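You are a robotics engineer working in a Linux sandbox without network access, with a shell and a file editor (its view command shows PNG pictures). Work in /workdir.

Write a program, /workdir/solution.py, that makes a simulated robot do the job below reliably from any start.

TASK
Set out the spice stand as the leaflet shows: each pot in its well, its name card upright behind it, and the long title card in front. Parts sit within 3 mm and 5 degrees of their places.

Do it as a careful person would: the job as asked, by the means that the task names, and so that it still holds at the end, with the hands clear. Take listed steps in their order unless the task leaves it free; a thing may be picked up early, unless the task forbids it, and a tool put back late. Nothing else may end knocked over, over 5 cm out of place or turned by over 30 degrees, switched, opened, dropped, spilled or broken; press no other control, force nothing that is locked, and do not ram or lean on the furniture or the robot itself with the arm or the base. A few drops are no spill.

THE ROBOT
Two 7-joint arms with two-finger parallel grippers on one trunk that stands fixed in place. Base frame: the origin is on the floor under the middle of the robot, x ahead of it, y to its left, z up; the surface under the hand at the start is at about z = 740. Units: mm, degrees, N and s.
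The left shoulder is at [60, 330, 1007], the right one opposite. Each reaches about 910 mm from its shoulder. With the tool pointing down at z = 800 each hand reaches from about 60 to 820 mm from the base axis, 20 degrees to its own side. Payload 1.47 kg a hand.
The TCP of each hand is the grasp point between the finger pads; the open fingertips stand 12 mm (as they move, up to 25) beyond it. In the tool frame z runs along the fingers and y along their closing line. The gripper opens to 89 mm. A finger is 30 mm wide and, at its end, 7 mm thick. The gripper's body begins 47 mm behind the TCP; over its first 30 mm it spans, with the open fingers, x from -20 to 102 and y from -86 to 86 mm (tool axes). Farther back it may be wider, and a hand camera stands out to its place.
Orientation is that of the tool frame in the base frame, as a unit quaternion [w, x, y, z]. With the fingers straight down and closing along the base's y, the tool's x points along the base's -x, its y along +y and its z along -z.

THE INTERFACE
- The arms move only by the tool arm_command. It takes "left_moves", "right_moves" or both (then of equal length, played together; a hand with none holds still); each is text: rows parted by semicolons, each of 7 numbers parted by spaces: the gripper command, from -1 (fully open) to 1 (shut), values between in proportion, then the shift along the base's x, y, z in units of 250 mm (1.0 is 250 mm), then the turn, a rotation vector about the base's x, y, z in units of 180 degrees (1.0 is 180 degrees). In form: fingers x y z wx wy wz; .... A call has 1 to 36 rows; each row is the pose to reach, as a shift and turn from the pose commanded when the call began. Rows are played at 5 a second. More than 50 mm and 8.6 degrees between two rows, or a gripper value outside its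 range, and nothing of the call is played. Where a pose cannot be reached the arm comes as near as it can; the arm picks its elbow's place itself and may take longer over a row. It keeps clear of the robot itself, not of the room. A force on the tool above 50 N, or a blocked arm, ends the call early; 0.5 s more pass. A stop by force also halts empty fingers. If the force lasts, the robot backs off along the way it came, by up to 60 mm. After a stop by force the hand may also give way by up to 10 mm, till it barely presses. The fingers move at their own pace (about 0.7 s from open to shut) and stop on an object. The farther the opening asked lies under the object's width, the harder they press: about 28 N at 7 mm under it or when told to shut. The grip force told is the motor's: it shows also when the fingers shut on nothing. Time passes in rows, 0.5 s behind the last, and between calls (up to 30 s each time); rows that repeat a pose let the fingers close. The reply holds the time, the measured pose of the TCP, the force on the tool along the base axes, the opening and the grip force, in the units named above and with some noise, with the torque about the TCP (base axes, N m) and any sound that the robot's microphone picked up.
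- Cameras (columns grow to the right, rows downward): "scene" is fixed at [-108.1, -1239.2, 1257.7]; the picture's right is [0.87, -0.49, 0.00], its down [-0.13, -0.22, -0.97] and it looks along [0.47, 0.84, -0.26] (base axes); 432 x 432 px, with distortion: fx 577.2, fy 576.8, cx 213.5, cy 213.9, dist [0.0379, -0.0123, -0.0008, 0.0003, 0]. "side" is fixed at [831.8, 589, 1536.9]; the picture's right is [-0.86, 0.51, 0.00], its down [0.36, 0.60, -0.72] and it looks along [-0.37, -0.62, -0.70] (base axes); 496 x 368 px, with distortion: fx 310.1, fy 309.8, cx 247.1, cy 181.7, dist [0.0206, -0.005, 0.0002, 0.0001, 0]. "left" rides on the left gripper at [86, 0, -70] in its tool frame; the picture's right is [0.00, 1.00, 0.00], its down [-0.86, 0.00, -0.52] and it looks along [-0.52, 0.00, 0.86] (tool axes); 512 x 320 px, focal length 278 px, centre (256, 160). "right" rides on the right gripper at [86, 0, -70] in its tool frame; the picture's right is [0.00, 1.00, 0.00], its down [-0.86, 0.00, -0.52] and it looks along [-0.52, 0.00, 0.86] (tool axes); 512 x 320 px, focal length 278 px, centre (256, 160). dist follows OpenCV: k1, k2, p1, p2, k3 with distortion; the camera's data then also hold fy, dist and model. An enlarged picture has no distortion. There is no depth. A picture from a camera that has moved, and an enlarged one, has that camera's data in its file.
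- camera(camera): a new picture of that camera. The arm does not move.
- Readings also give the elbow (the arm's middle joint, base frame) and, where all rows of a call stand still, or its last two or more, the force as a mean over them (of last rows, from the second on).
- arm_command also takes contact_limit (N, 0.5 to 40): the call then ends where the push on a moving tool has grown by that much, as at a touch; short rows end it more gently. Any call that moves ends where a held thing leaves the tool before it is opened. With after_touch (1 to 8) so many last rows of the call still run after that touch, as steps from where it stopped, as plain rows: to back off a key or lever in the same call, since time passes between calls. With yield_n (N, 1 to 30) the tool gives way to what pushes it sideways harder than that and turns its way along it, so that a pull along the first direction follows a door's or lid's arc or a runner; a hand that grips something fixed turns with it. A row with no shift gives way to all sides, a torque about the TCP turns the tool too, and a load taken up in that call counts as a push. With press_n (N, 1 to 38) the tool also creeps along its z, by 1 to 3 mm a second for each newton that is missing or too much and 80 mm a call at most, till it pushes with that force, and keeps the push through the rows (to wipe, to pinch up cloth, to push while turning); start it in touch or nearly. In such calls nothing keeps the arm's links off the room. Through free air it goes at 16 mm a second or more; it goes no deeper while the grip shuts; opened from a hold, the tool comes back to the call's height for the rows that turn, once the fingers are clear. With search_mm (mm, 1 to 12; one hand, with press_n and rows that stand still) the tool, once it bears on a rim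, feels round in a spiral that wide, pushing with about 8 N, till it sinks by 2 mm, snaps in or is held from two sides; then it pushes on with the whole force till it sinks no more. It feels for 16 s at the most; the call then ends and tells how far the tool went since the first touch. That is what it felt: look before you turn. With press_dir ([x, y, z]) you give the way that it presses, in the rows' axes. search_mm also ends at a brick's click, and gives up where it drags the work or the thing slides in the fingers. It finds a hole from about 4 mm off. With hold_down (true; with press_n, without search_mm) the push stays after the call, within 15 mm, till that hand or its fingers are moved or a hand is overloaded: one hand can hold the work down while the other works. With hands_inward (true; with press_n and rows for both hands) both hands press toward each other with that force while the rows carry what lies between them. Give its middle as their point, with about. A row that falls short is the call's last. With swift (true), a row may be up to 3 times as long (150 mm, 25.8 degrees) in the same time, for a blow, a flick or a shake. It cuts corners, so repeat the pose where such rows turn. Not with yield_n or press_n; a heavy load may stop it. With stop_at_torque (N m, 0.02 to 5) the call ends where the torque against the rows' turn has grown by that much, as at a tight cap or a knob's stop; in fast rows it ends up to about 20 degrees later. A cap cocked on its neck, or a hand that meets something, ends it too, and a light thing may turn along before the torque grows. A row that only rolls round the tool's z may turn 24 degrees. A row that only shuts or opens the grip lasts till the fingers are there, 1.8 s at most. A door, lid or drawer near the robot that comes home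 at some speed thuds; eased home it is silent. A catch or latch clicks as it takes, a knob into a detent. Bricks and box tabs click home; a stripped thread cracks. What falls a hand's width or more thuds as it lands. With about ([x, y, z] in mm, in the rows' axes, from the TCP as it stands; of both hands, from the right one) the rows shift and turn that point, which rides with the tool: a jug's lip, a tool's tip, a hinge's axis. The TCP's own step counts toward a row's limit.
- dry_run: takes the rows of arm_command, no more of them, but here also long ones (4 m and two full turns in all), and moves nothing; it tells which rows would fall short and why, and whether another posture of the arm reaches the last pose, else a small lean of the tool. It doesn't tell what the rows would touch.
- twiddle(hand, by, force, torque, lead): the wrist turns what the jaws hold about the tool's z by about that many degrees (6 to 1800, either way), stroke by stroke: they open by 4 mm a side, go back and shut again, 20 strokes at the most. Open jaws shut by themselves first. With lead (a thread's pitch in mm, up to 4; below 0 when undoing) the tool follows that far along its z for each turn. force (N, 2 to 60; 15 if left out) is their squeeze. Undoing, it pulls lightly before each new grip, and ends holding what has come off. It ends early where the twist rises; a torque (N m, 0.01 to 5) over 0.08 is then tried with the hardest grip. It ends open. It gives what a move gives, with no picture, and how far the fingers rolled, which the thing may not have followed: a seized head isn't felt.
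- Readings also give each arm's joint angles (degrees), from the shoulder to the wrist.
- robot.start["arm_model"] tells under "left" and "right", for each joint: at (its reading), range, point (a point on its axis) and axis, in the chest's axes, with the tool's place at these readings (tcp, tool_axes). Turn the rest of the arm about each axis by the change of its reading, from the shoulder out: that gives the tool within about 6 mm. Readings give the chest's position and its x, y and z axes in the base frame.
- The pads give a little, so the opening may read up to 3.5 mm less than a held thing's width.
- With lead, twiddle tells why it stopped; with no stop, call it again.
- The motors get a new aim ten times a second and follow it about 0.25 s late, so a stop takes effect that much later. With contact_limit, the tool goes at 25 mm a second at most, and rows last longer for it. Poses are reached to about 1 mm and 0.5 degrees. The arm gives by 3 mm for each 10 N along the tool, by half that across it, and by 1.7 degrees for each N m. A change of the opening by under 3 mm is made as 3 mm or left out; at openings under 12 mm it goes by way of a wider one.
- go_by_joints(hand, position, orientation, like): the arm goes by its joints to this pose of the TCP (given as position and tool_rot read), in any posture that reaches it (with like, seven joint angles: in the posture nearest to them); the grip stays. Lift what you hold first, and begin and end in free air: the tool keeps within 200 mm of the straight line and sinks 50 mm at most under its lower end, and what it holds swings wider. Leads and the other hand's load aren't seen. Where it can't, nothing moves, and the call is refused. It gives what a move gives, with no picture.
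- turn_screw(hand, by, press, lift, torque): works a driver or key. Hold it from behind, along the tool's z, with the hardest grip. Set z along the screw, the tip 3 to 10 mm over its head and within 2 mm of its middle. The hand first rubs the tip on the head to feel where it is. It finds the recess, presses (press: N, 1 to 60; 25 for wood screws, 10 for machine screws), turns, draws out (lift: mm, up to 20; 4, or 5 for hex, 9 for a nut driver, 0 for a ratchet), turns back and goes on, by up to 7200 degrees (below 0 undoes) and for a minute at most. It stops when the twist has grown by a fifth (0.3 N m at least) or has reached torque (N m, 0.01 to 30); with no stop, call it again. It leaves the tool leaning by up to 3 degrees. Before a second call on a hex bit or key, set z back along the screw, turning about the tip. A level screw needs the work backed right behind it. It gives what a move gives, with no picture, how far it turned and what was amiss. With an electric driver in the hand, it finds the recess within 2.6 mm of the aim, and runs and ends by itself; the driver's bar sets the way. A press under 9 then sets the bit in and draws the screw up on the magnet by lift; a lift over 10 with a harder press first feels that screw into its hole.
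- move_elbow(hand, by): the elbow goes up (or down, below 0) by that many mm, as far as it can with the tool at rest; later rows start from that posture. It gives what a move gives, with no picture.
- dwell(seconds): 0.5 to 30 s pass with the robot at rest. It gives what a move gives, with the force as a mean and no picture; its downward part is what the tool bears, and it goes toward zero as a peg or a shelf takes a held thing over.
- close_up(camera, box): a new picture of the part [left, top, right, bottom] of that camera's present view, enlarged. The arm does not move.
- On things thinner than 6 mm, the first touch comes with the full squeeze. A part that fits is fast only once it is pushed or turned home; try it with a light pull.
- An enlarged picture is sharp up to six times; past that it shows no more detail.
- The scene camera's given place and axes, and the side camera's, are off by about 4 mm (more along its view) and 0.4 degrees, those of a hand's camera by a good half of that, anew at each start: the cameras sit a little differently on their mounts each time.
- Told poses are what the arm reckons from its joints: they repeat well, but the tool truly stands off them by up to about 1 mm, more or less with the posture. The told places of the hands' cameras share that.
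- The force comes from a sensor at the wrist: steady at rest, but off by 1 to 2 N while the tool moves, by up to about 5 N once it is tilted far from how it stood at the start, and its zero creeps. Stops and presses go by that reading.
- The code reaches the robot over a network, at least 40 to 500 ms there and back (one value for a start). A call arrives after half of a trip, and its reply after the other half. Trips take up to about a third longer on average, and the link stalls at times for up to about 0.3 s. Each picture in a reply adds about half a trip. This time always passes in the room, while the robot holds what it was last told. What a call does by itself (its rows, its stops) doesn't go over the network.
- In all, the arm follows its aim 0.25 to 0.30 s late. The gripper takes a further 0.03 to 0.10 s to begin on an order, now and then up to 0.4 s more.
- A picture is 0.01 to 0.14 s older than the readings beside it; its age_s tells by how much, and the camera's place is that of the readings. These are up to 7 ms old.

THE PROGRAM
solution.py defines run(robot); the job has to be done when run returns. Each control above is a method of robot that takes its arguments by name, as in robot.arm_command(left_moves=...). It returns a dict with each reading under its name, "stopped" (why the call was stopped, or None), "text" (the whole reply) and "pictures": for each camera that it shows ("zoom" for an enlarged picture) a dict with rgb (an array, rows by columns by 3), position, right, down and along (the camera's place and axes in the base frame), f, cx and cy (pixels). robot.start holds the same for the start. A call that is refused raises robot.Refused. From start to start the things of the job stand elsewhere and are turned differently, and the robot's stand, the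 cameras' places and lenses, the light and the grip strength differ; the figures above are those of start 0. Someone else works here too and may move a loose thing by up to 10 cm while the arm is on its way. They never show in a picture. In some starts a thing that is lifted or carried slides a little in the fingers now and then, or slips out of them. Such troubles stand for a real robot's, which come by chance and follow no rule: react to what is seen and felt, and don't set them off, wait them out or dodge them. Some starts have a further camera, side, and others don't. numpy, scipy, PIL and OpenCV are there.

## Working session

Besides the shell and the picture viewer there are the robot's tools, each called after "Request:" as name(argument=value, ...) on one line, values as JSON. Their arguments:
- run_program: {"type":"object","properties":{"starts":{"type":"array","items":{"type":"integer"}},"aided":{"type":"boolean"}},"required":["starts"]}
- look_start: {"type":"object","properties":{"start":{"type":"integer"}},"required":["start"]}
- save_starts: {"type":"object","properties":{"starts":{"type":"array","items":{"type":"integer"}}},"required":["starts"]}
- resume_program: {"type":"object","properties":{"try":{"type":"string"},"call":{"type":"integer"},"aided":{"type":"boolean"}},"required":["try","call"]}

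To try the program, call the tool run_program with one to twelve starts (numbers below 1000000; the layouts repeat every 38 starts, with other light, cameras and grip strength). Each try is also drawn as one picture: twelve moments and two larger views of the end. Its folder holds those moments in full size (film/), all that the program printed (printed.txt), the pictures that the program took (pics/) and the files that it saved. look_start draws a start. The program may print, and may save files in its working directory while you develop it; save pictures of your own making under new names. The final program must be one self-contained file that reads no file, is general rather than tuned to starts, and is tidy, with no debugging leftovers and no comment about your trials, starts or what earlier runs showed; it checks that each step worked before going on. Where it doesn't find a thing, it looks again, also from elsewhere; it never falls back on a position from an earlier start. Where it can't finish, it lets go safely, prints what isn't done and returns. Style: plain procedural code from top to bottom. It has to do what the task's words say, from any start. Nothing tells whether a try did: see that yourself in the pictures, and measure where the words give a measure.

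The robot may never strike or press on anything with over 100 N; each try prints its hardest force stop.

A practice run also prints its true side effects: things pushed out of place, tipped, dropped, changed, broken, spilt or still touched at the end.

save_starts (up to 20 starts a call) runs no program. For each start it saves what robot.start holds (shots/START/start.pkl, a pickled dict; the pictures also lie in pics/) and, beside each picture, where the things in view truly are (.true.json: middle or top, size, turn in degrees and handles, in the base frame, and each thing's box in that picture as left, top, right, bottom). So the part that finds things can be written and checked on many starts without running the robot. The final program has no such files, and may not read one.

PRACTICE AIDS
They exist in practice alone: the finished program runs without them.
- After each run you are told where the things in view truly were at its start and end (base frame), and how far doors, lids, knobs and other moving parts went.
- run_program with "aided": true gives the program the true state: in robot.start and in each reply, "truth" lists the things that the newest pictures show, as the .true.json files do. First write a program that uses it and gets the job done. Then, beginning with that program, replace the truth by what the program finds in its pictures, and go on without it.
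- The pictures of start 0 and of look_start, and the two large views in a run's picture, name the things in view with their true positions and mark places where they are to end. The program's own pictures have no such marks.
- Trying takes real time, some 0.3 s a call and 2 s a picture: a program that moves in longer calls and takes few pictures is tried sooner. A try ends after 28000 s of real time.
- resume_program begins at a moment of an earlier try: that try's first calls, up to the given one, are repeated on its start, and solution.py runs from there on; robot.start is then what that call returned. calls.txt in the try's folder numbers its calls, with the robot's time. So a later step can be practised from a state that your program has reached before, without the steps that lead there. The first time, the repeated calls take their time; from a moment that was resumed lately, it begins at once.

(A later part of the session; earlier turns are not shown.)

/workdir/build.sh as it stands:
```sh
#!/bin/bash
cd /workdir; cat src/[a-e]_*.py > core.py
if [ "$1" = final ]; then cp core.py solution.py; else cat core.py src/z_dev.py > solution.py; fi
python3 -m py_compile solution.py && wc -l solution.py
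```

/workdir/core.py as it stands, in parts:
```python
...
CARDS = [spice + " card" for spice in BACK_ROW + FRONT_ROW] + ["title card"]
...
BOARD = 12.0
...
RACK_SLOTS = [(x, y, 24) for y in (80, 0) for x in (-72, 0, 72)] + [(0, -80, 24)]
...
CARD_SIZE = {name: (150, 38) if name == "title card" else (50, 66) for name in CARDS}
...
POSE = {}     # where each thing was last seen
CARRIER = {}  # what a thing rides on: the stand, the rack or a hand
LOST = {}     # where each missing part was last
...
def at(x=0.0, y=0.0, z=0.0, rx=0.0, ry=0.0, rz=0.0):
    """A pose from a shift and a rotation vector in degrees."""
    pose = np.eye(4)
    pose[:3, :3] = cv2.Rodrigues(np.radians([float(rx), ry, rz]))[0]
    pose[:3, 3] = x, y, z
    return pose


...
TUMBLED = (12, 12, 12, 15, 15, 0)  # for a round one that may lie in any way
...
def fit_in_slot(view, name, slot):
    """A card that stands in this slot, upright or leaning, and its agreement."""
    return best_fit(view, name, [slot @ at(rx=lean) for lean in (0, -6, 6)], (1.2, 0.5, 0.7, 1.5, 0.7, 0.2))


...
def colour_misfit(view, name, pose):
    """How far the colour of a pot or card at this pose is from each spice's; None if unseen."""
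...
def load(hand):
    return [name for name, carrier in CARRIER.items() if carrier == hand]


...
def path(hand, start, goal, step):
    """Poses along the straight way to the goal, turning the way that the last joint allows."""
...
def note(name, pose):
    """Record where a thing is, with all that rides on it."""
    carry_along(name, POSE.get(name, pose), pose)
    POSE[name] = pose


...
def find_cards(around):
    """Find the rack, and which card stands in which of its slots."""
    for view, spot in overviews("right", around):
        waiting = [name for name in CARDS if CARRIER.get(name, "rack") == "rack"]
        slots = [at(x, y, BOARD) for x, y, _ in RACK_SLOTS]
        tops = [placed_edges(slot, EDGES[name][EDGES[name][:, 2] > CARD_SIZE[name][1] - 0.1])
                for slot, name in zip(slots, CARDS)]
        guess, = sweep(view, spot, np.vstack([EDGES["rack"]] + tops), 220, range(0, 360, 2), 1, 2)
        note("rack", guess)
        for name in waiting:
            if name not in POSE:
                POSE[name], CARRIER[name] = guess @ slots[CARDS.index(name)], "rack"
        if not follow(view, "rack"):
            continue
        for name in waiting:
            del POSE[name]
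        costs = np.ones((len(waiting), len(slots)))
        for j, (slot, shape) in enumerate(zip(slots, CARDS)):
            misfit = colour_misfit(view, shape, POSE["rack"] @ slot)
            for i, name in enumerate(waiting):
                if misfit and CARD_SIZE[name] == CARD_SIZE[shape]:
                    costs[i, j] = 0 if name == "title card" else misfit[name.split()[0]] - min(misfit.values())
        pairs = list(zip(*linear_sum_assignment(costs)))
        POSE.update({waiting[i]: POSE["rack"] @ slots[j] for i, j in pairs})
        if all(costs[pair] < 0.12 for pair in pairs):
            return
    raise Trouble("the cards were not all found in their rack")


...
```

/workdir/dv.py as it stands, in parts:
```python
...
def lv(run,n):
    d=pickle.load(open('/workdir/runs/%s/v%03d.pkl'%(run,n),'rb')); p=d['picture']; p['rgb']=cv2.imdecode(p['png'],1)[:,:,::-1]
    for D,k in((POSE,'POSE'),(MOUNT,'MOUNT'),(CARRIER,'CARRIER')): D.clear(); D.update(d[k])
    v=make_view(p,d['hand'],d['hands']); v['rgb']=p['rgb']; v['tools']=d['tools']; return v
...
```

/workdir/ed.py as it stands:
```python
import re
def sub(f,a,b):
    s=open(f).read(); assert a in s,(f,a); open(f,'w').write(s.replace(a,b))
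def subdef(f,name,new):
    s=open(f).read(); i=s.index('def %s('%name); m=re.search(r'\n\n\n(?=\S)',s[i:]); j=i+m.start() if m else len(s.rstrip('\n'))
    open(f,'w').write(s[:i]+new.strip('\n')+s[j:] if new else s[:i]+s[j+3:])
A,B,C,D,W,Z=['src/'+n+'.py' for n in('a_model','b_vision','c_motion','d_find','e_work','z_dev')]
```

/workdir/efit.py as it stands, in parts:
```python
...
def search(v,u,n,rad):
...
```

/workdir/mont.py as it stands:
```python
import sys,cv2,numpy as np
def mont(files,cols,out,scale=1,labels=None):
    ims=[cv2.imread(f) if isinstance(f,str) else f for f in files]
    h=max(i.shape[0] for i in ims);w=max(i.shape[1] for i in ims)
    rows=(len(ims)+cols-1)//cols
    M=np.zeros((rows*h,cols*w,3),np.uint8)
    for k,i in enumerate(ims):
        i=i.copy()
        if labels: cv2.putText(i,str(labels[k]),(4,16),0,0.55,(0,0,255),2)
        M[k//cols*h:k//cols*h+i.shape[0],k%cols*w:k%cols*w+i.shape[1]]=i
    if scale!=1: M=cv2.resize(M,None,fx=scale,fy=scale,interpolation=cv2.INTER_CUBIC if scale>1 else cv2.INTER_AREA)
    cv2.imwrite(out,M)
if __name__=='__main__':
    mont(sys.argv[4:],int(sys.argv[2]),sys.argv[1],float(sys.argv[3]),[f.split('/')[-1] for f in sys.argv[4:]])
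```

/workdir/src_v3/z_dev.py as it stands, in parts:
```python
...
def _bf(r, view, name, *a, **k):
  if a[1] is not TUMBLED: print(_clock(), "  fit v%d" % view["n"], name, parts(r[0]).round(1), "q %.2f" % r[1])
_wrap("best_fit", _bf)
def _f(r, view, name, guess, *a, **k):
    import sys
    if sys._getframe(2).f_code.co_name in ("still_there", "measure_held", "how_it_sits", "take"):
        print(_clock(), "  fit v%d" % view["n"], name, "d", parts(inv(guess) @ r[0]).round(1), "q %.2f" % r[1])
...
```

```bash
cd /workdir && grep -v -E "fit v|SITS.*right" runs/047_start23/log.txt | cut -c1-170 | head -120
```

```text
 849.6   park left [ 560.  478. 1020.] [ -16.    9.   -1.   98.    0.   74. -122.] 
 851.3   mv r [ 541.   -4. 1006.] e [0.3 0.3 0.3] 0.3 sl 108 roll 327 w 88.8 F [-0.  0. -1.] j [14 18 26]  
 851.3 SITS v1 salt card leaning [-0.5 -0.4 -0.6 -2.7 -0.1  0. ] TRUE tilt 0
 851.3 SITS v1 turmeric pot unseen [-0.6  0.6 -0.3 -0.3 -0.3  0. ] TRUE tilt 0
 851.3 SITS v1 paprika card unseen [-0.6  0.9 -0.  -0.4 -0.1 -0.1] TRUE tilt 7
 851.3 INSPECT ['salt card', 'turmeric pot', 'paprika card']
 851.3 PART salt card
 854.0   park right [ 559. -482. 1020.] [ -17.    8.    0.   98.   -0.   74. -122.] 
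 858.4   mv l [657.  74. 953.] e [-0.9  1.7  0.1] 0.3 sl 63 roll 45 w 88.5 F [-1. -0.  0.] j [11 35 20]  
 858.4 PART turmeric pot
 858.4   park right [ 560. -480. 1020.] [ -17.    8.    0.   98.    0.   74. -122.] 
 861.0   mv l [536.  -5. 928.] e [-0.  -0.2 -0.4] 0.3 sl 129 roll 57 w 88.5 F [-1. -0.  0.] j [16 23 24]  
 861.0 SITS v3 turmeric pot unseen [-0.6  0.6 -0.3 -0.3 -0.3  0. ] TRUE tilt 0
 862.7   mv l [536.  -5. 956.] e [-0.   0.1 -0.6] 0.1 sl 120 roll 57 w 88.5 F [-1.  0. -0.] j [16 21 25]  
 864.4   park left [ 559.  482. 1021.] [ -19.    8.    3.   98.   -0.   74. -122.] 
 868.4   mv r [536.   2. 927.] e [0.6 0.2 0.1] 0.3 sl 128 roll 290 w 88.8 F [-0.  0. -1.] j [17 23 24]  
 868.4 SITS v4 turmeric pot unseen [-0.6  0.6 -0.3 -0.3 -0.3  0. ] TRUE tilt 0
 870.0   mv r [536.   2. 955.] e [ 0.6 -0.1 -0.2] 0.2 sl 119 roll 291 w 88.8 F [ 0.  0. -1.] j [17 22 24]  
 871.7   park right [ 559. -481. 1020.] [ -20.    8.    3.   98.   -0.   74. -122.] 
 878.5   mv l [543.  42. 923.] e [-0.4  0.1 -0.1] 0.3 sl 172 roll 297 w 88.5 F [-0. -0.  1.] j [15 15 12]  
 878.5 TUMBLED v5 turmeric pot [558. -32. 752.] tilt 82 q 0.53 False TRUE [556.0, 469.0, 759.0] 0
 889.5   mv l [498.  -2. 923.] e [0.1 0.2 0.2] 0.3 sl 208 roll 40 w 88.5 F [-1. -0.  0.] j [ 4 12 38]  
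 889.5 TUMBLED v6 turmeric pot [586.  -4. 787.] tilt 46 q 0.83 False TRUE [556.0, 469.0, 759.0] 0
 893.0   mv l [504. -25. 923.] e [ 0.   0.1 -0. ] 0.2 sl 156 roll 71 w 88.5 F [-2.  0.  0.] j [16 21 32]  
 893.0 TUMBLED v7 turmeric pot [547.   0. 767.] tilt 61 q 0.56 False TRUE [556.0, 469.0, 759.0] 0
 893.0   park right [ 560. -480. 1020.] [ -20.    8.    3.   98.   -0.   74. -121.] 
 896.5   mv l [ 423.   -3. 1025.] e [-0.  -0.6 -0. ] 0.2 sl 193 roll 42 w 88.5 F [-1.  0. -0.] j [ 7 -5 38]  
 896.5 TUMBLED v8 turmeric pot [578.  -8. 753.] tilt 87 q 0.94 False TRUE [556.0, 469.0, 759.0] 0
 896.5 TUMBLED v8 turmeric pot [591.   2. 781.] tilt 49 q 0.75 False TRUE [556.0, 469.0, 759.0] 0
 896.5 TUMBLED v8 turmeric pot [561.  -2. 820.] tilt 46 q 0.71 True TRUE [556.0, 469.0, 759.0] 0
 896.5   park right [ 560. -480. 1020.] [ -20.    8.    3.   98.   -0.   74. -121.] 
 902.1   mv l [533.  -8. 900.] e [-0.2 -0.1  0.1] 0.2 sl 184 roll 38 w 88.5 F [-2.  0.  0.] j [ 6 20 35]  
 902.1 TUMBLED v9 turmeric pot [576.  -3. 800.] tilt 48 q 0.74 True TRUE [556.0, 469.0, 759.0] 0
 905.2   mv l [578.  -2. 954.] e [ 0.2 -0.2 -0. ] 0.3 sl 72 roll 47 w 88.5 F [-0.  0.  0.] j [ 8 34 34]  
 905.2 TUMBLED v10 turmeric pot [610.  -2. 799.] tilt 9 q 0.74 False TRUE [556.0, 469.0, 759.0] 0
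 909.5   mv l [553. -42. 948.] e [-0.1  0.1 -0.1] 0.2 sl 66 roll 98 w 88.5 F [-0.  0. -1.] j [28 35 22]  
 909.5 TUMBLED v11 turmeric pot [621.   3. 795.] tilt 29 q 0.52 False TRUE [556.0, 469.0, 759.0] 0
 913.3   mv l [536. -25. 947.] e [0.1 0.  0.1] 0.3 sl 125 roll 69 w 88.5 F [-1. -0.  0.] j [19 23 28]  
 913.3 TUMBLED v12 turmeric pot [609.  -8. 800.] tilt 4 q 0.58 False TRUE [556.0, 469.0, 759.0] 0
 917.0   mv l [578.  -2. 954.] e [-0.3  0.2 -0. ] 0.1 sl 72 roll 47 w 88.5 F [-1.  0.  0.] j [ 9 34 33]  
 917.0 TUMBLED v13 turmeric pot [625.   2. 784.] tilt 5 q 0.80 False TRUE [556.0, 469.0, 759.0] 0
 917.0   park right [ 560. -480. 1020.] [ -20.    8.    3.   98.   -0.   74. -121.] 
 927.0   mv l [591.  -2. 935.] e [-0.7  0.6  0.1] 0.3 sl 70 roll 286 w 88.5 F [-0.  0.  0.] j [38 33 -8]  
 927.0 TUMBLED v14 turmeric pot [552. -17. 748.] tilt 43 q 0.77 False TRUE [556.0, 469.0, 759.0] 0
 933.4   mv l [590.   5. 935.] e [-0.4  0.5 -0. ] 0.4 sl 79 roll 136 w 88.5 F [-0.  0.  0.] j [18 32 18]  
 933.4 TUMBLED v15 turmeric pot [547.  55. 777.] tilt 2 q 0.80 False TRUE [556.0, 469.0, 759.0] 0
 940.6   mv l [592.  47. 929.] e [-0.   0.2 -0.4] 0.2 sl 131 roll 294 w 88.5 F [-0. -0.  1.] j [26 22 -4]  
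 940.6 TUMBLED v16 turmeric pot [549. -55. 771.] tilt 2 q 0.65 False TRUE [556.0, 469.0, 759.0] 0
 940.6   park right [ 560. -480. 1020.] [ -20.    8.    3.   98.   -0.   74. -121.] 
 948.0   mv l [560.   0. 974.] e [ 0.3 -0.1 -0.6] 0.2 sl 86 roll 138 w 88.5 F [-0. -0.  0.] j [19 26 18]  
 948.0 TUMBLED v17 turmeric pot [551.   5. 751.] tilt 32 q 0.64 False TRUE [556.0, 469.0, 759.0] 0
 954.6   mv l [560.  -4. 974.] e [ 0.2 -0.1 -0.3] 0.2 sl 80 roll 288 w 88.5 F [-0.  0. -0.] j [37 26 -4]  
 954.6 TUMBLED v18 turmeric pot [545.   1. 785.] tilt 20 q 0.75 False TRUE [556.0, 469.0, 759.0] 0
 958.3   mv l [560.  43. 967.] e [-0.2 -0.2  0. ] 0.1 sl 143 roll 297 w 88.5 F [-1. -0.  1.] j [28 15 -4]  
 958.3 TUMBLED v19 turmeric pot [553.  23. 862.] tilt 90 q 0.30 False TRUE [556.0, 469.0, 759.0] 0
 958.3   park right [ 560. -480. 1020.] [ -20.    8.    3.   98.   -0.   74. -121.] 
 969.2   mv l [ 423.  117. 1024.] e [ 0.1 -0.4  0.5] 0.2 sl 258 roll 30 w 88.5 F [-1.  0.  0.] j [ 39 -19  -4]  
 969.2 TUMBLED v20 turmeric pot [579. -13. 757.] tilt 103 q 0.90 False TRUE [556.0, 469.0, 759.0] 0
 969.2 TUMBLED v20 turmeric pot [595.   2. 800.] tilt 24 q 0.50 True TRUE [556.0, 469.0, 759.0] 0
 969.2 TUMBLED v20 turmeric pot [564. 482. 748.] tilt 0 q 0.91 True TRUE [556.0, 469.0, 759.0] 0
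 969.2   park right [ 560. -480. 1020.] [ -20.    9.    3.   98.   -0.   74. -121.] 
 976.0   mv l [542. 443. 896.] e [ 0.1 -0.2 -0. ] 0.3 sl 259 roll 51 w 88.5 F [-1.  0. -1.] j [ 13   4 -23]  
 976.0 TUMBLED v21 turmeric pot [556. 471. 758.] tilt 0 q 0.95 True TRUE [556.0, 469.0, 759.0] 0
 979.8   mv l [556. 426. 905.] e [ 0.5  0.4 -0.2] 0.2 sl 208 roll 82 w 88.5 F [-0.  0. -1.] j [ 16  10 -22]  
 979.8 TUMBLED v22 turmeric pot [556. 472. 758.] tilt 0 q 0.91 True TRUE [556.0, 469.0, 759.0] 0
 979.8   park right [ 560. -480. 1020.] [ -20.    9.    3.   98.   -0.   74. -121.] 
 983.8   mv l [555. 470. 852.] e [-0.   0.2  0.1] 0.2 sl 210 roll 65 w 60.3 F [-1.  0.  0.] j [  4  16 -20]  
 985.5   mv l [555. 470. 820.] e [-0.3  0.4 -0.2] 0.2 sl 214 roll 65 w 60.3 F [-1.  1.  0.] j [  3  20 -18]  
 988.3   mv l [555. 470. 782.] e [-0.2  0.6 -0. ] 0.2 sl 218 roll 66 w 60.3 F [-1.  0.  0.] j [  2  24 -17]  
 988.3   lower short 0.0
 989.9   mv l [555. 470. 782.] e [0. 0. 0.] 0.0 sl 218 roll 66 w 44.7 F [-1.  0.  0.] j [  2  24 -17]  
 991.5   mv l [556. 470. 797.] e [ 0.  -0.2 -0.1] 0.2 sl 216 roll 66 w 44.7 F [-1.  1. -1.] j [  2  22 -17]  
 991.5   park right [ 560. -480. 1020.] [ -20.    9.    3.   98.   -0.   74. -121.] 
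 994.4   mv l [556. 470. 869.] e [-0.3 -0.1  0. ] 0.2 sl 205 roll 65 w 44.7 F [-1. -0. -1.] j [  3  15 -18]  
 999.0   mv l [541.  -4. 869.] e [0.3 0.4 0.2] 0.3 sl 136 roll 67 w 44.7 F [-1.  0. -1.] j [34 26  3]  
1001.0   mv l [541.  -4. 835.] e [0.3 0.  0.2] 0.3 sl 142 roll 68 w 44.7 F [-1.  0. -0.] j [34 29  3]  
1001.0 HELD turmeric pot [-0.51  0.42 -0.15  0.01  0.7  -0.  ]
1002.9   mv l [542.  -3. 818.] e [-0.1  0.1  0.1] 0.2 sl 146 roll 68 w 44.7 F [-0.  0. -0.] j [34 30  3]  
1005.7   mv l [542.  -3. 799.] e [-0.3  0.1  0. ] 0.2 sl 147 roll 68 w 44.7 F [-1.  0.  1.] j [36 32  1]  
1005.7   lower short 0.0
1007.3   mv l [542.  -3. 799.] e [0. 0. 0.] 0.0 sl 147 roll 68 w 58.5 F [-1.  0.  0.] j [36 32  1]  
1008.8   mv l [542.  -3. 828.] e [-0.2  0.1 -0.3] 0.2 sl 144 roll 68 w 58.5 F [-0. -0. -0.] j [35 30  1]  
1010.7   mv l [541.  -3. 868.] e [ 0.3  0.3 -0.1] 0.2 sl 138 roll 67 w 58.5 F [-1.  0. -0.] j [35 26  2]  
1010.7 PART paprika card
1010.7   park right [ 560. -480. 1020.] [ -20.    9.    3.   98.   -0.   74. -121.] 
1013.2   mv l [572.  70. 928.] e [ 0.   0.5 -0.2] 0.3 sl 140 roll 49 w 88.5 F [-1. -0.  0.] j [26 19  2]  
1013.2 SITS v26 paprika card unseen [-0.6  0.9 -0.  -0.4 -0.1 -0.1] TRUE tilt 7
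1014.8   mv l [572.  70. 954.] e [ 0.2 -0.3  0.8] 0.2 sl 131 roll 49 w 88.5 F [-1.  0.  0.] j [26 18  3]  
1017.5   park left [ 561.  480. 1019.] [ -19.    9.    2.   98.   -0.   74. -122.] 
1022.0   mv r [573.  76. 928.] e [ 0.5 -0.2 -0.2] 0.1 sl 54 roll 287 w 88.8 F [-1.  0. -0.] j [25 40 24]  
1022.0 SITS v27 paprika card unseen [-0.6  0.9 -0.  -0.4 -0.1 -0.1] TRUE tilt 7
1023.6   mv r [573.  77. 956.] e [ 0.1  0.1 -0.5] 0.1 sl 45 roll 287 w 88.8 F [-0.  0. -1.] j [26 40 24]  
1025.6   park right [ 558. -481. 1020.] [ -19.    8.    2.   98.   -0.   74. -122.] 
1030.0   mv l [572.  69. 927.] e [-0.4  0.3  0.5] 0.3 sl 140 roll 49 w 88.5 F [-1.  0.  0.] j [ 9 20 23]  
1030.0 SITS v28 paprika card unseen  TRUE tilt 7
1031.6   mv l [572.  69. 955.] e [-0.  -0.   0.2] 0.2 sl 131 roll 49 w 88.5 F [-1.  0.  0.] j [ 9 19 23]  
1033.1   park left [ 559.  481. 1021.] [ -20.    8.    3.   98.   -0.   73. -122.] 
1036.2   mv r [ 565. -262. 1025.] e [-0.1  0.2 -0.4] 0.1 sl 185 roll 327 w 88.8 F [-0.  0. -0.] j [-5 -2 15]  
1043.3   mv l [432.  80. 958.] e [ 0.4 -0.2 -0.1] 0.1 sl 357 roll 38 w 88.5 F [-2. -0.  1.] j [ -3 -25  42]  
1046.9   mv r [ 762. -370.  887.] e [ 0.6 -0.1 -0.1] 0.3 sl 18 roll 280 w 14.1 F [-0.  0. -0.] j [-2 54  3]  
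1048.6   mv r [ 774. -368.  855.] e [-0.1 -0.4 -0.7] 0.3 sl 15 roll 278 w 14.1 F [-0.  0. -0.] j [ 0 58  2]  
1050.8   mv r [ 771. -368.  830.] e [ -2.   -0.9 -13.5] 3.0 sl 0 roll 279 w 14.1 F [ 0.  0. -1.] j [ 0 75  2]  
1050.8   lower short 13.7
Trouble: the right arm was stopped: it fell short.
1053.2 REGROUP None lost {}  right joints allow a turn about the tool's z of: [290.0, -90.0] 
1054.6   mv r [ 770. -368.  954.] e [0.5 0.6 0.5] 0.4 sl 14 roll 279 w 14.1 F [ 0.  0. -0.] j [ 0 50  2]  
1056.7   park right [ 560. -480. 1021.] [ -21.    8.    5.   98.   -1.   74. -121.] 
1059.5   park left [ 560.  479. 1020.] [ -19.    8.    3.   98.   -0.   74. -122.] 
1059.5   park right [ 560. -480. 1020.] [ -21.    8.    5.   98.   -1.   74. -121.] 
1064.5   mv l [ 466.   -1. 1025.] e [-0.3  0.   0.1] 0.4 sl 168 roll 39 w 88.5 F [-1.  1.  0.] j [12  2 31]  
1064.5 PULL [0. 0. 0.]
1064.5 PART paprika card
1069.3   mv l [432.  81. 958.] e [ 0.5 -0.2 -0. ] 0.2 sl 356 roll 38 w 88.5 F [-2. -1.  1.] j [  5 -22  33]  
1072.3   mv r [ 768. -368.  886.] e [0.4 0.1 0.1] 0.2 sl 15 roll 278 w 14.1 F [-0.  0. -0.] j [ 1 56  3]  
1074.1   mv r [ 771. -367.  855.] e [-0.2 -0.3 -0.7] 0.2 sl 16 roll 277 w 14.1 F [-0. -0.  0.] j [ 1 58  3]  
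1077.0   mv r [ 768. -368.  817.] e [-0.   0.3 -0.4] 0.1 sl 2 roll 278 w 14.1 F [-0.  0. -0.] j [ 1 70  3]  
1077.0   lower short 0.3
1078.7   mv r [ 768. -368.  817.] e [0. 0. 0.] 0.0 sl 2 roll 278 w 2.4 F [ 0.  0. -0.] j [ 1 70  3]  
1080.3   mv r [ 768. -368.  832.] e [ 0.  -0.2 -0.3] 0.1 sl 1 roll 278 w 2.4 F [-0.  0. -0.] j [ 2 70  2]  
1083.7   mv r [ 768. -368.  943.] e [ 0.2 -0.3 -0.1] 0.1 sl 16 roll 278 w 2.4 F [-0.  0. -0.] j [ 1 51  3]  
```

```bash
cd /workdir && for d in runs/036_* runs/045_*; do grep -A1 -E "fit v[0-9]+ rack" $d/log.txt | grep -E "fit v[0-9]+ [a-z]+ card" | awk '{print $NF}' | sort | head -1 | tr '\n' ' '; done; echo; grep -n -E "Trouble|rack|paprika card" runs/045_start25/log.txt | cut -c1-130 | sed -n 9,40p
```

```text
0.64 0.81 0.43 0.77 0.72 0.41 0.74 0.85 0.67 0.72 0.59 0.80 
284: 430.0 REGROUP stopped in row 5 (right hand): the held thing left the tool; the commanded pose is now the measured one lost {'
292: 441.9 PART paprika card
296: 448.5   fit v43 paprika card [573.3  47.1 757.3   0.5  -1.2 -91.9] q 0.27
297: 448.5 SITS v43 paprika card unseen  TRUE tilt 0
301: 455.6   fit v44 rack [ 681.8 -298.9  740.     0.     0.   -82.4] q 0.85
304: 467.0   fit v45 rack [ 681.6 -298.8  740.     0.     0.   -82.5] q 0.92
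305: 467.0   fit v45 paprika card [ 770.6 -359.3  752.1    0.    -0.2  -82.7] q 0.89
312:Trouble: the paprika card slipped out of the fingers.
313: 481.4 REGROUP stopped in row 7 (right hand): the held thing left the tool; the commanded pose is now the measured one lost {'
321: 492.3 PART paprika card
325: 498.9   fit v47 paprika card [573.1  47.3 757.2   0.4  -1.3 -91.9] q 0.30
326: 498.9 SITS v47 paprika card unseen  TRUE tilt 80
330: 506.9   fit v48 rack [ 681.5 -299.3  740.     0.     0.   -82.4] q 0.87
333: 512.0   fit v49 rack [ 681.7 -299.7  740.     0.     0.   -82.5] q 0.87
336: 517.5   fit v50 rack [ 681.  -299.1  740.     0.     0.   -82.4] q 0.87
339: 528.8   fit v51 rack [ 681.8 -298.8  740.     0.     0.   -82.5] q 0.86
340: 528.8   fit v51 paprika card [ 681.5 -298.7  752.     0.1   -0.1  -82.5] q 0.53
349: 546.6   fit v52 rack [ 681.3 -298.9  740.     0.     0.   -82.4] q 0.87
352: 551.9   fit v53 rack [ 681.6 -299.6  740.     0.     0.   -82.4] q 0.87
355: 557.4   fit v54 rack [ 681.2 -299.1  740.     0.     0.   -82.4] q 0.86
358: 569.7   fit v55 rack [ 681.9 -298.7  740.     0.     0.   -82.5] q 0.86
359: 569.7   fit v55 paprika card [ 681.8 -298.6  752.     0.2   -0.2  -82.5] q 0.57
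368: 587.3   fit v56 rack [ 681.6 -299.2  740.     0.     0.   -82.4] q 0.87
371: 592.2   fit v57 rack [ 681.8 -299.4  740.     0.     0.   -82.4] q 0.87
374: 597.9   fit v58 rack [ 681.4 -299.1  740.     0.     0.   -82.4] q 0.86
377: 610.5   fit v59 rack [ 681.8 -299.   740.     0.     0.   -82.5] q 0.87
378: 610.5   fit v59 paprika card [ 681.6 -298.9  752.     0.1   -0.2  -82.5] q 0.50
387: 627.6   fit v60 rack [ 681.5 -298.9  740.     0.     0.   -82.4] q 0.87
390: 632.5   fit v61 rack [ 681.9 -299.4  740.     0.     0.   -82.4] q 0.87
393: 637.9   fit v62 rack [ 681.4 -299.   740.     0.     0.   -82.4] q 0.87
396: 649.4   fit v63 rack [ 681.9 -298.9  740.     0.     0.   -82.5] q 0.87
397: 649.4   fit v63 paprika card [ 682.1 -298.9  752.     0.1   -0.1  -82.6] q 0.53
```

```bash
cd /workdir && sed -n 276,284p runs/045_start25/log.txt | cut -c1-250; sed -n 304,313p runs/045_start25/log.txt | cut -c1-250; grep -h -B3 "slipped out" runs/0[2-4]*/log.txt | grep -E "Trouble|mv" | cut -c1-100 | head -60; python3 dv.py 045_start25 2 48 51 raw
```

```text
 418.5   fit v41 rack [ 681.8 -298.5  740.     0.     0.   -82.5] q 0.91
 418.5   fit v41 paprika card [ 770.3 -359.1  752.    -0.3    0.1  -82.5] q 0.89
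 420.8   mv r [ 768. -357.  855.] e [-0.5  0.1 -0.2] 0.1 sl 22 roll 275 w 12.8 F [-0.  0.  0.] j [ 3 56  0]  
 423.8   mv r [ 769. -356.  817.] e [ 0.3 -0.3 -0.2] 0.2 sl 25 roll 275 w 12.8 F [-0. -0. -0.] j [ 2 58  0]  
 423.8   lower short 0.1
 425.5   mv r [ 769. -356.  817.] e [0. 0. 0.] 0.0 sl 25 roll 275 w 2.4 F [-0.  0. -0.] j [ 2 58  0]  
 427.2   mv r [ 769. -356.  832.] e [ 0.2  0.1 -0.2] 0.2 sl 23 roll 275 w 2.4 F [-0.  0. -0.] j [ 2 57  0]  
Trouble: the paprika card slipped out of the fingers.
 430.0 REGROUP stopped in row 5 (right hand): the held thing left the tool; the commanded pose is now the measured one lost {'paprika card': array([ 772., -359.,  845.])}  right joints allow a turn about the tool's z of: [280.0, -90.0] 
 467.0   fit v45 rack [ 681.6 -298.8  740.     0.     0.   -82.5] q 0.92
 467.0   fit v45 paprika card [ 770.6 -359.3  752.1    0.    -0.2  -82.7] q 0.89
 469.4   mv r [ 768. -357.  855.] e [-0.2 -0.5 -0.2] 0.2 sl 23 roll 276 w 14.4 F [-0.  0.  0.] j [ 1 56  3]  
 472.3   mv r [ 768. -357.  816.] e [ 0.3 -0.3  0.2] 0.1 sl 26 roll 275 w 14.4 F [-0.  0.  0.] j [ 1 58  2]  
 472.3   lower short -0.3
 474.2   mv r [ 769. -357.  816.] e [0. 0. 0.] 0.0 sl 26 roll 274 w 2.4 F [ 0.  0. -0.] j [ 1 58  2]  
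 476.0   mv r [ 768. -357.  832.] e [-0.  -0.2 -0. ] 0.2 sl 25 roll 275 w 2.4 F [-0.  0. -0.] j [ 1 57  3]  
 479.2   mv r [ 768. -357.  924.] e [-0.2 -0.4 -0.6] 0.3 sl 17 roll 276 w 2.4 F [-0. -0. -0.] j [ 1 52  3]  
Trouble: the paprika card slipped out of the fingers.
 481.4 REGROUP stopped in row 7 (right hand): the held thing left the tool; the commanded pose is now the measured one lost {'paprika card': array([ 702., -216.,  859.])}  right joints allow a turn about the tool's z of: [270.0, -110.0] 
 331.5   mv l [681. 118. 794.] e [0. 0. 0.] 0.0 sl 76 roll 70 w 44.7 F [-1.  0.  0.] j [12 47 12]  
 333.1   mv l [680. 118. 809.] e [-0.1  0.3  0.2] 0.1 sl 75 roll 70 w 44.7 F [-0.  0. -1.] j [12 46 
 334.9   mv l [680. 118. 872.] e [0.2 0.3 1.2] 0.1 sl 66 roll 69 w 44.7 F [-0.  0. -1.] j [12 41 13]
    raise Trouble("the %s slipped out of the fingers" % name)
<run_path>.Trouble: the paprika pot slipped out of the fingers
 121.4   mv l [609. 122. 794.] e [0. 0. 0.] 0.0 sl 143 roll 72 w 44.9 F [1. 0. 1.] j [10 34 14]  
 123.0   mv l [609. 122. 809.] e [-0.1  0.1 -0.2] 0.2 sl 142 roll 72 w 44.9 F [ 1.  0. -0.] j [10 33
    raise Trouble("the %s slipped out of the fingers" % name)
<run_path>.Trouble: the pepper pot slipped out of the fingers
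 326.6   mv l [601. 123. 814.] e [-0.   0.  -0.3] 0.2 sl 108 roll 123 w 44.7 F [-0. -0. -1.] j [12 3
 327.7   mv l [601. 123. 825.] e [0.3 0.3 0.8] 0.3 sl 107 roll 123 w 44.7 F [ 0.  0. -1.] j [12 36 1
 331.5   mv l [500.  66. 826.] e [-0.  -0.2 -0.5] 0.2 sl 97 roll 56 w 45.3 F [1. 0. 0.] j [-10  48  
 340.4   mv l [722. 220. 794.] e [0. 0. 0.] 0.0 sl 60 roll 71 w 44.9 F [-0.  0.  1.] j [14 50 -4]  
 342.0   mv l [722. 220. 809.] e [0.3 0.3 0.2] 0.2 sl 58 roll 70 w 44.9 F [-0. -0. -1.] j [14 48 -4]
Trouble: the oregano pot slipped out of the fingers.
 435.8   mv l [756.  81. 777.] e [0. 0. 0.] 0.0 sl 5 roll 168 w 38.1 F [ 0. -0. -0.] j [16 71  7]  
 437.4   mv l [756.  82. 792.] e [-0.  -0.2 -0.2] 0.3 sl 5 roll 168 w 38.1 F [-0. -0. -1.] j [16 70 
Trouble: the oregano pot slipped out of the fingers.
 254.3   mv r [ 633. -174.  817.] e [0. 0. 0.] 0.0 sl 134 roll 253 w 2.4 F [-0.  0.  0.] j [13 32  1
 255.8   mv r [ 634. -175.  832.] e [ 0.1  0.  -0.5] 0.1 sl 132 roll 253 w 2.4 F [-0.  0. -0.] j [12
 257.3   mv r [ 633. -175.  895.] e [-0.7 -0.   0.6] 0.1 sl 120 roll 253 w 2.4 F [-0.  0. -0.] j [12
Trouble: the sumac card slipped out of the fingers.
    raise Trouble("the %s slipped out of the fingers" % name)
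<run_path>.Trouble: the salt card slipped out of the fingers
 479.7   mv l [598. 258. 809.] e [-0.1 -0.3  0.2] 0.1 sl 187 roll 69 w 44.4 F [-0.  0. -1.] j [ 4 25
 481.3   mv l [598. 258. 849.] e [-0.4 -0.1  0.4] 0.1 sl 181 roll 68 w 35.1 F [-1.  0. -0.] j [ 4 21
Trouble: the turmeric pot slipped out of the fingers.
 592.4   mv l [609. 390. 797.] e [0.2 0.4 0.1] 0.3 sl 180 roll 65 w 44.7 F [-1.  0. -1.] j [-34  32 
 594.6   mv l [610. 390. 849.] e [ 0.4 -0.5 -0.1] 0.2 sl 173 roll 64 w 44.7 F [-1.  0. -1.] j [-36  
Trouble: the turmeric pot slipped out of the fingers.
 425.5   mv r [ 769. -356.  817.] e [0. 0. 0.] 0.0 sl 25 roll 275 w 2.4 F [-0.  0. -0.] j [ 2 58  0]
 427.2   mv r [ 769. -356.  832.] e [ 0.2  0.1 -0.2] 0.2 sl 23 roll 275 w 2.4 F [-0.  0. -0.] j [ 2 
Trouble: the paprika card slipped out of the fingers.
 474.2   mv r [ 769. -357.  816.] e [0. 0. 0.] 0.0 sl 26 roll 274 w 2.4 F [ 0.  0. -0.] j [ 1 58  2]
 476.0   mv r [ 768. -357.  832.] e [-0.  -0.2 -0. ] 0.2 sl 25 roll 275 w 2.4 F [-0.  0. -0.] j [ 1 
 479.2   mv r [ 768. -357.  924.] e [-0.2 -0.4 -0.6] 0.3 sl 17 roll 276 w 2.4 F [-0. -0. -0.] j [ 1 
Trouble: the paprika card slipped out of the fingers.
 395.3   mv r [ 693. -113.  817.] e [0. 0. 0.] 0.0 sl 52 roll 259 w 2.3 F [-0.  0. -0.] j [17 49  3]
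 396.7   mv r [ 693. -113.  831.] e [0.3 0.  0.7] 0.2 sl 51 roll 259 w 2.3 F [-0.  0. -0.] j [17 48 
Trouble: the turmeric card slipped out of the fingers.
 295.9   mv r [ 657. -199.  817.] e [0. 0. 0.] 0.0 sl 116 roll 256 w 2.3 F [-0.  0.  0.] j [ 9 36  2
 297.6   mv r [ 657. -199.  832.] e [ 0.  0. -0.] 0.2 sl 114 roll 256 w 2.3 F [-0.  0.  0.] j [ 9 34
Trouble: the sumac card slipped out of the fingers.
 417.0   mv r [ 749. -215.  817.] e [0. 0. 0.] 0.0 sl 29 roll 263 w 2.4 F [ 0. -0.  1.] j [-1 57 14]
 418.5   mv r [ 748. -216.  832.] e [-0.1 -0.1  0.1] 0.2 sl 27 roll 263 w 2.4 F [ 0. -0.  0.] j [-1 
Trouble: the turmeric card slipped out of the fingers.
```

View /workdir/v/a.png

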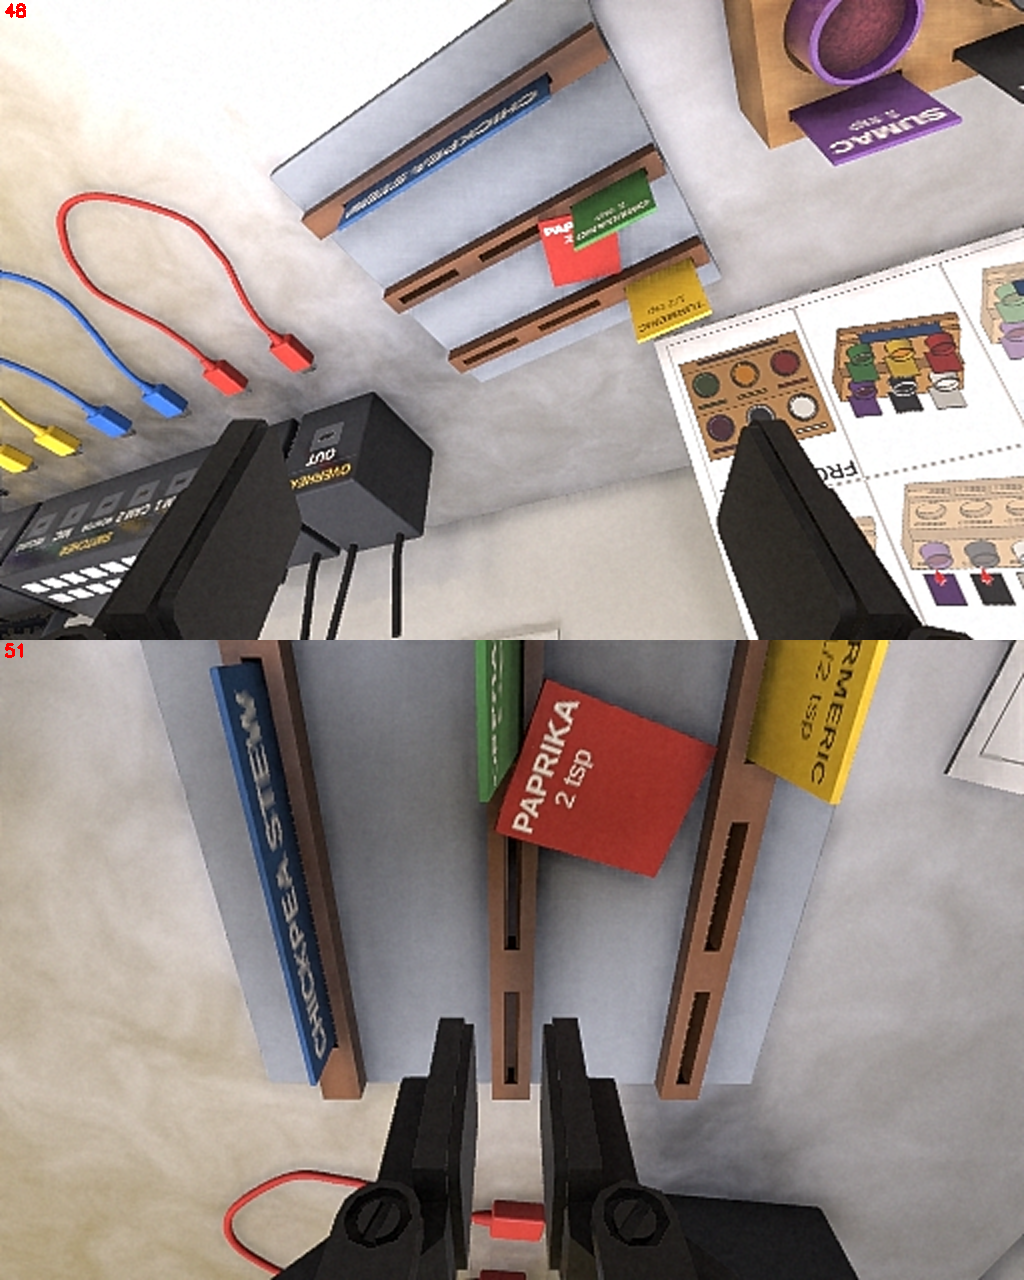

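```bash
cd /workdir && cat > t16.py <<'E'
from dv import *
import re,glob,os
from multiprocessing import Pool
def job(a):
    run,n,pose=a
    v=lv(run,n)
    if v['tools']['right'][2,3]<960: return []
    note('rack',at(*pose))
    R=POSE['rack']; slots=[at(x,y,BOARD) for x,y,_ in RACK_SLOTS]
    filled=[len(load('rack'))==0 or any(nm in POSE and norm((POSE[nm]-R@s)[:3,3])<9 for nm in load('rack')) for s in slots]
    for nm in CARDS:
        if CARRIER.get(nm,'rack')=='rack': POSE.pop(nm,None)
    return [(run,n,j,f,fit_in_slot(v,sh,R@s)[1]) for j,(s,sh,f) in enumerate(zip(slots,CARDS,filled))]
J=[]
for d in sorted(glob.glob('runs/036_*')+glob.glob('runs/045_*')):
    k=0
    for l in open(d+'/log.txt'):
        m=re.search(r'fit v(\d+) rack \[(.*)\]',l)
        if m and k<14: J.append((os.path.basename(d),int(m[1]),[float(x) for x in m[2].split()])); k+=1
with Pool(2) as P: R=sum(P.map(job,J),[])
print(len(R))
for r in sorted([r for r in R if r[3]],key=lambda r:r[4])[:12]: print(r[:4],'%.2f'%r[4])
for r in sorted([r for r in R if not r[3]],key=lambda r:-r[4])[:14]: print(r[:4],'%.2f'%r[4])
E
time python3 t16.py
```

```text
238
('045_start25', 50, 2, True) -0.09
('045_start25', 54, 2, True) -0.09
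('045_start25', 53, 4, True) 0.19
('045_start25', 49, 4, True) 0.23
('045_start25', 52, 4, True) 0.42
('045_start26', 8, 5, True) 0.55
('045_start30', 8, 5, True) 0.56
('036_start16', 8, 5, True) 0.59
('045_start21', 8, 5, True) 0.61
('045_start35', 8, 5, True) 0.64
('045_start38', 8, 5, True) 0.65
('036_start13', 8, 5, True) 0.65
('045_start25', 44, 2, False) 0.85
('045_start28', 33, 4, False) 0.80
('045_start37', 48, 0, False) 0.79
('045_start26', 48, 0, False) 0.78
('045_start25', 48, 4, False) 0.36
('045_start37', 48, 4, False) 0.07
('045_start25', 53, 5, False) 0.05
('045_start26', 48, 4, False) 0.04
('045_start25', 49, 5, False) 0.03
('045_start25', 44, 5, False) 0.01
('045_start25', 52, 5, False) -0.02
('045_start25', 48, 5, False) -0.03
('045_start25', 44, 4, False) -0.04
('045_start28', 33, 5, False) -0.05
real	0m6.874s
user	0m8.837s
sys	0m0.410s
```

```bash
cd /workdir && python3 - <<'E'
from ed import *
sub(D,'''            misfit = colour_misfit(view, shape, POSE["rack"] @ slot)
            for i, name in enumerate(waiting):
                if misfit and CARD_SIZE[name] == CARD_SIZE[shape]:
''','''            misfit = colour_misfit(view, shape, POSE["rack"] @ slot)
            filled = fit_in_slot(view, shape, POSE["rack"] @ slot)[1] > 0.45
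            for i, name in enumerate(waiting):
                if misfit and CARD_SIZE[name] == CARD_SIZE[shape] and (filled or name not in LOST):
''')
sub(Z,'''  if a[1] is not TUMBLED: print(''','''  import sys
  if a[1] is not TUMBLED and sys._getframe(2).f_code.co_name != "fit_in_well" and sys._getframe(3).f_code.co_name != "find_cards" or name == "rack": print(''')
sub(Z,'''"how_it_sits", "take")''','''"fit_in_well", "take")''')
E
./build.sh
```

```text
1533 solution.py
```

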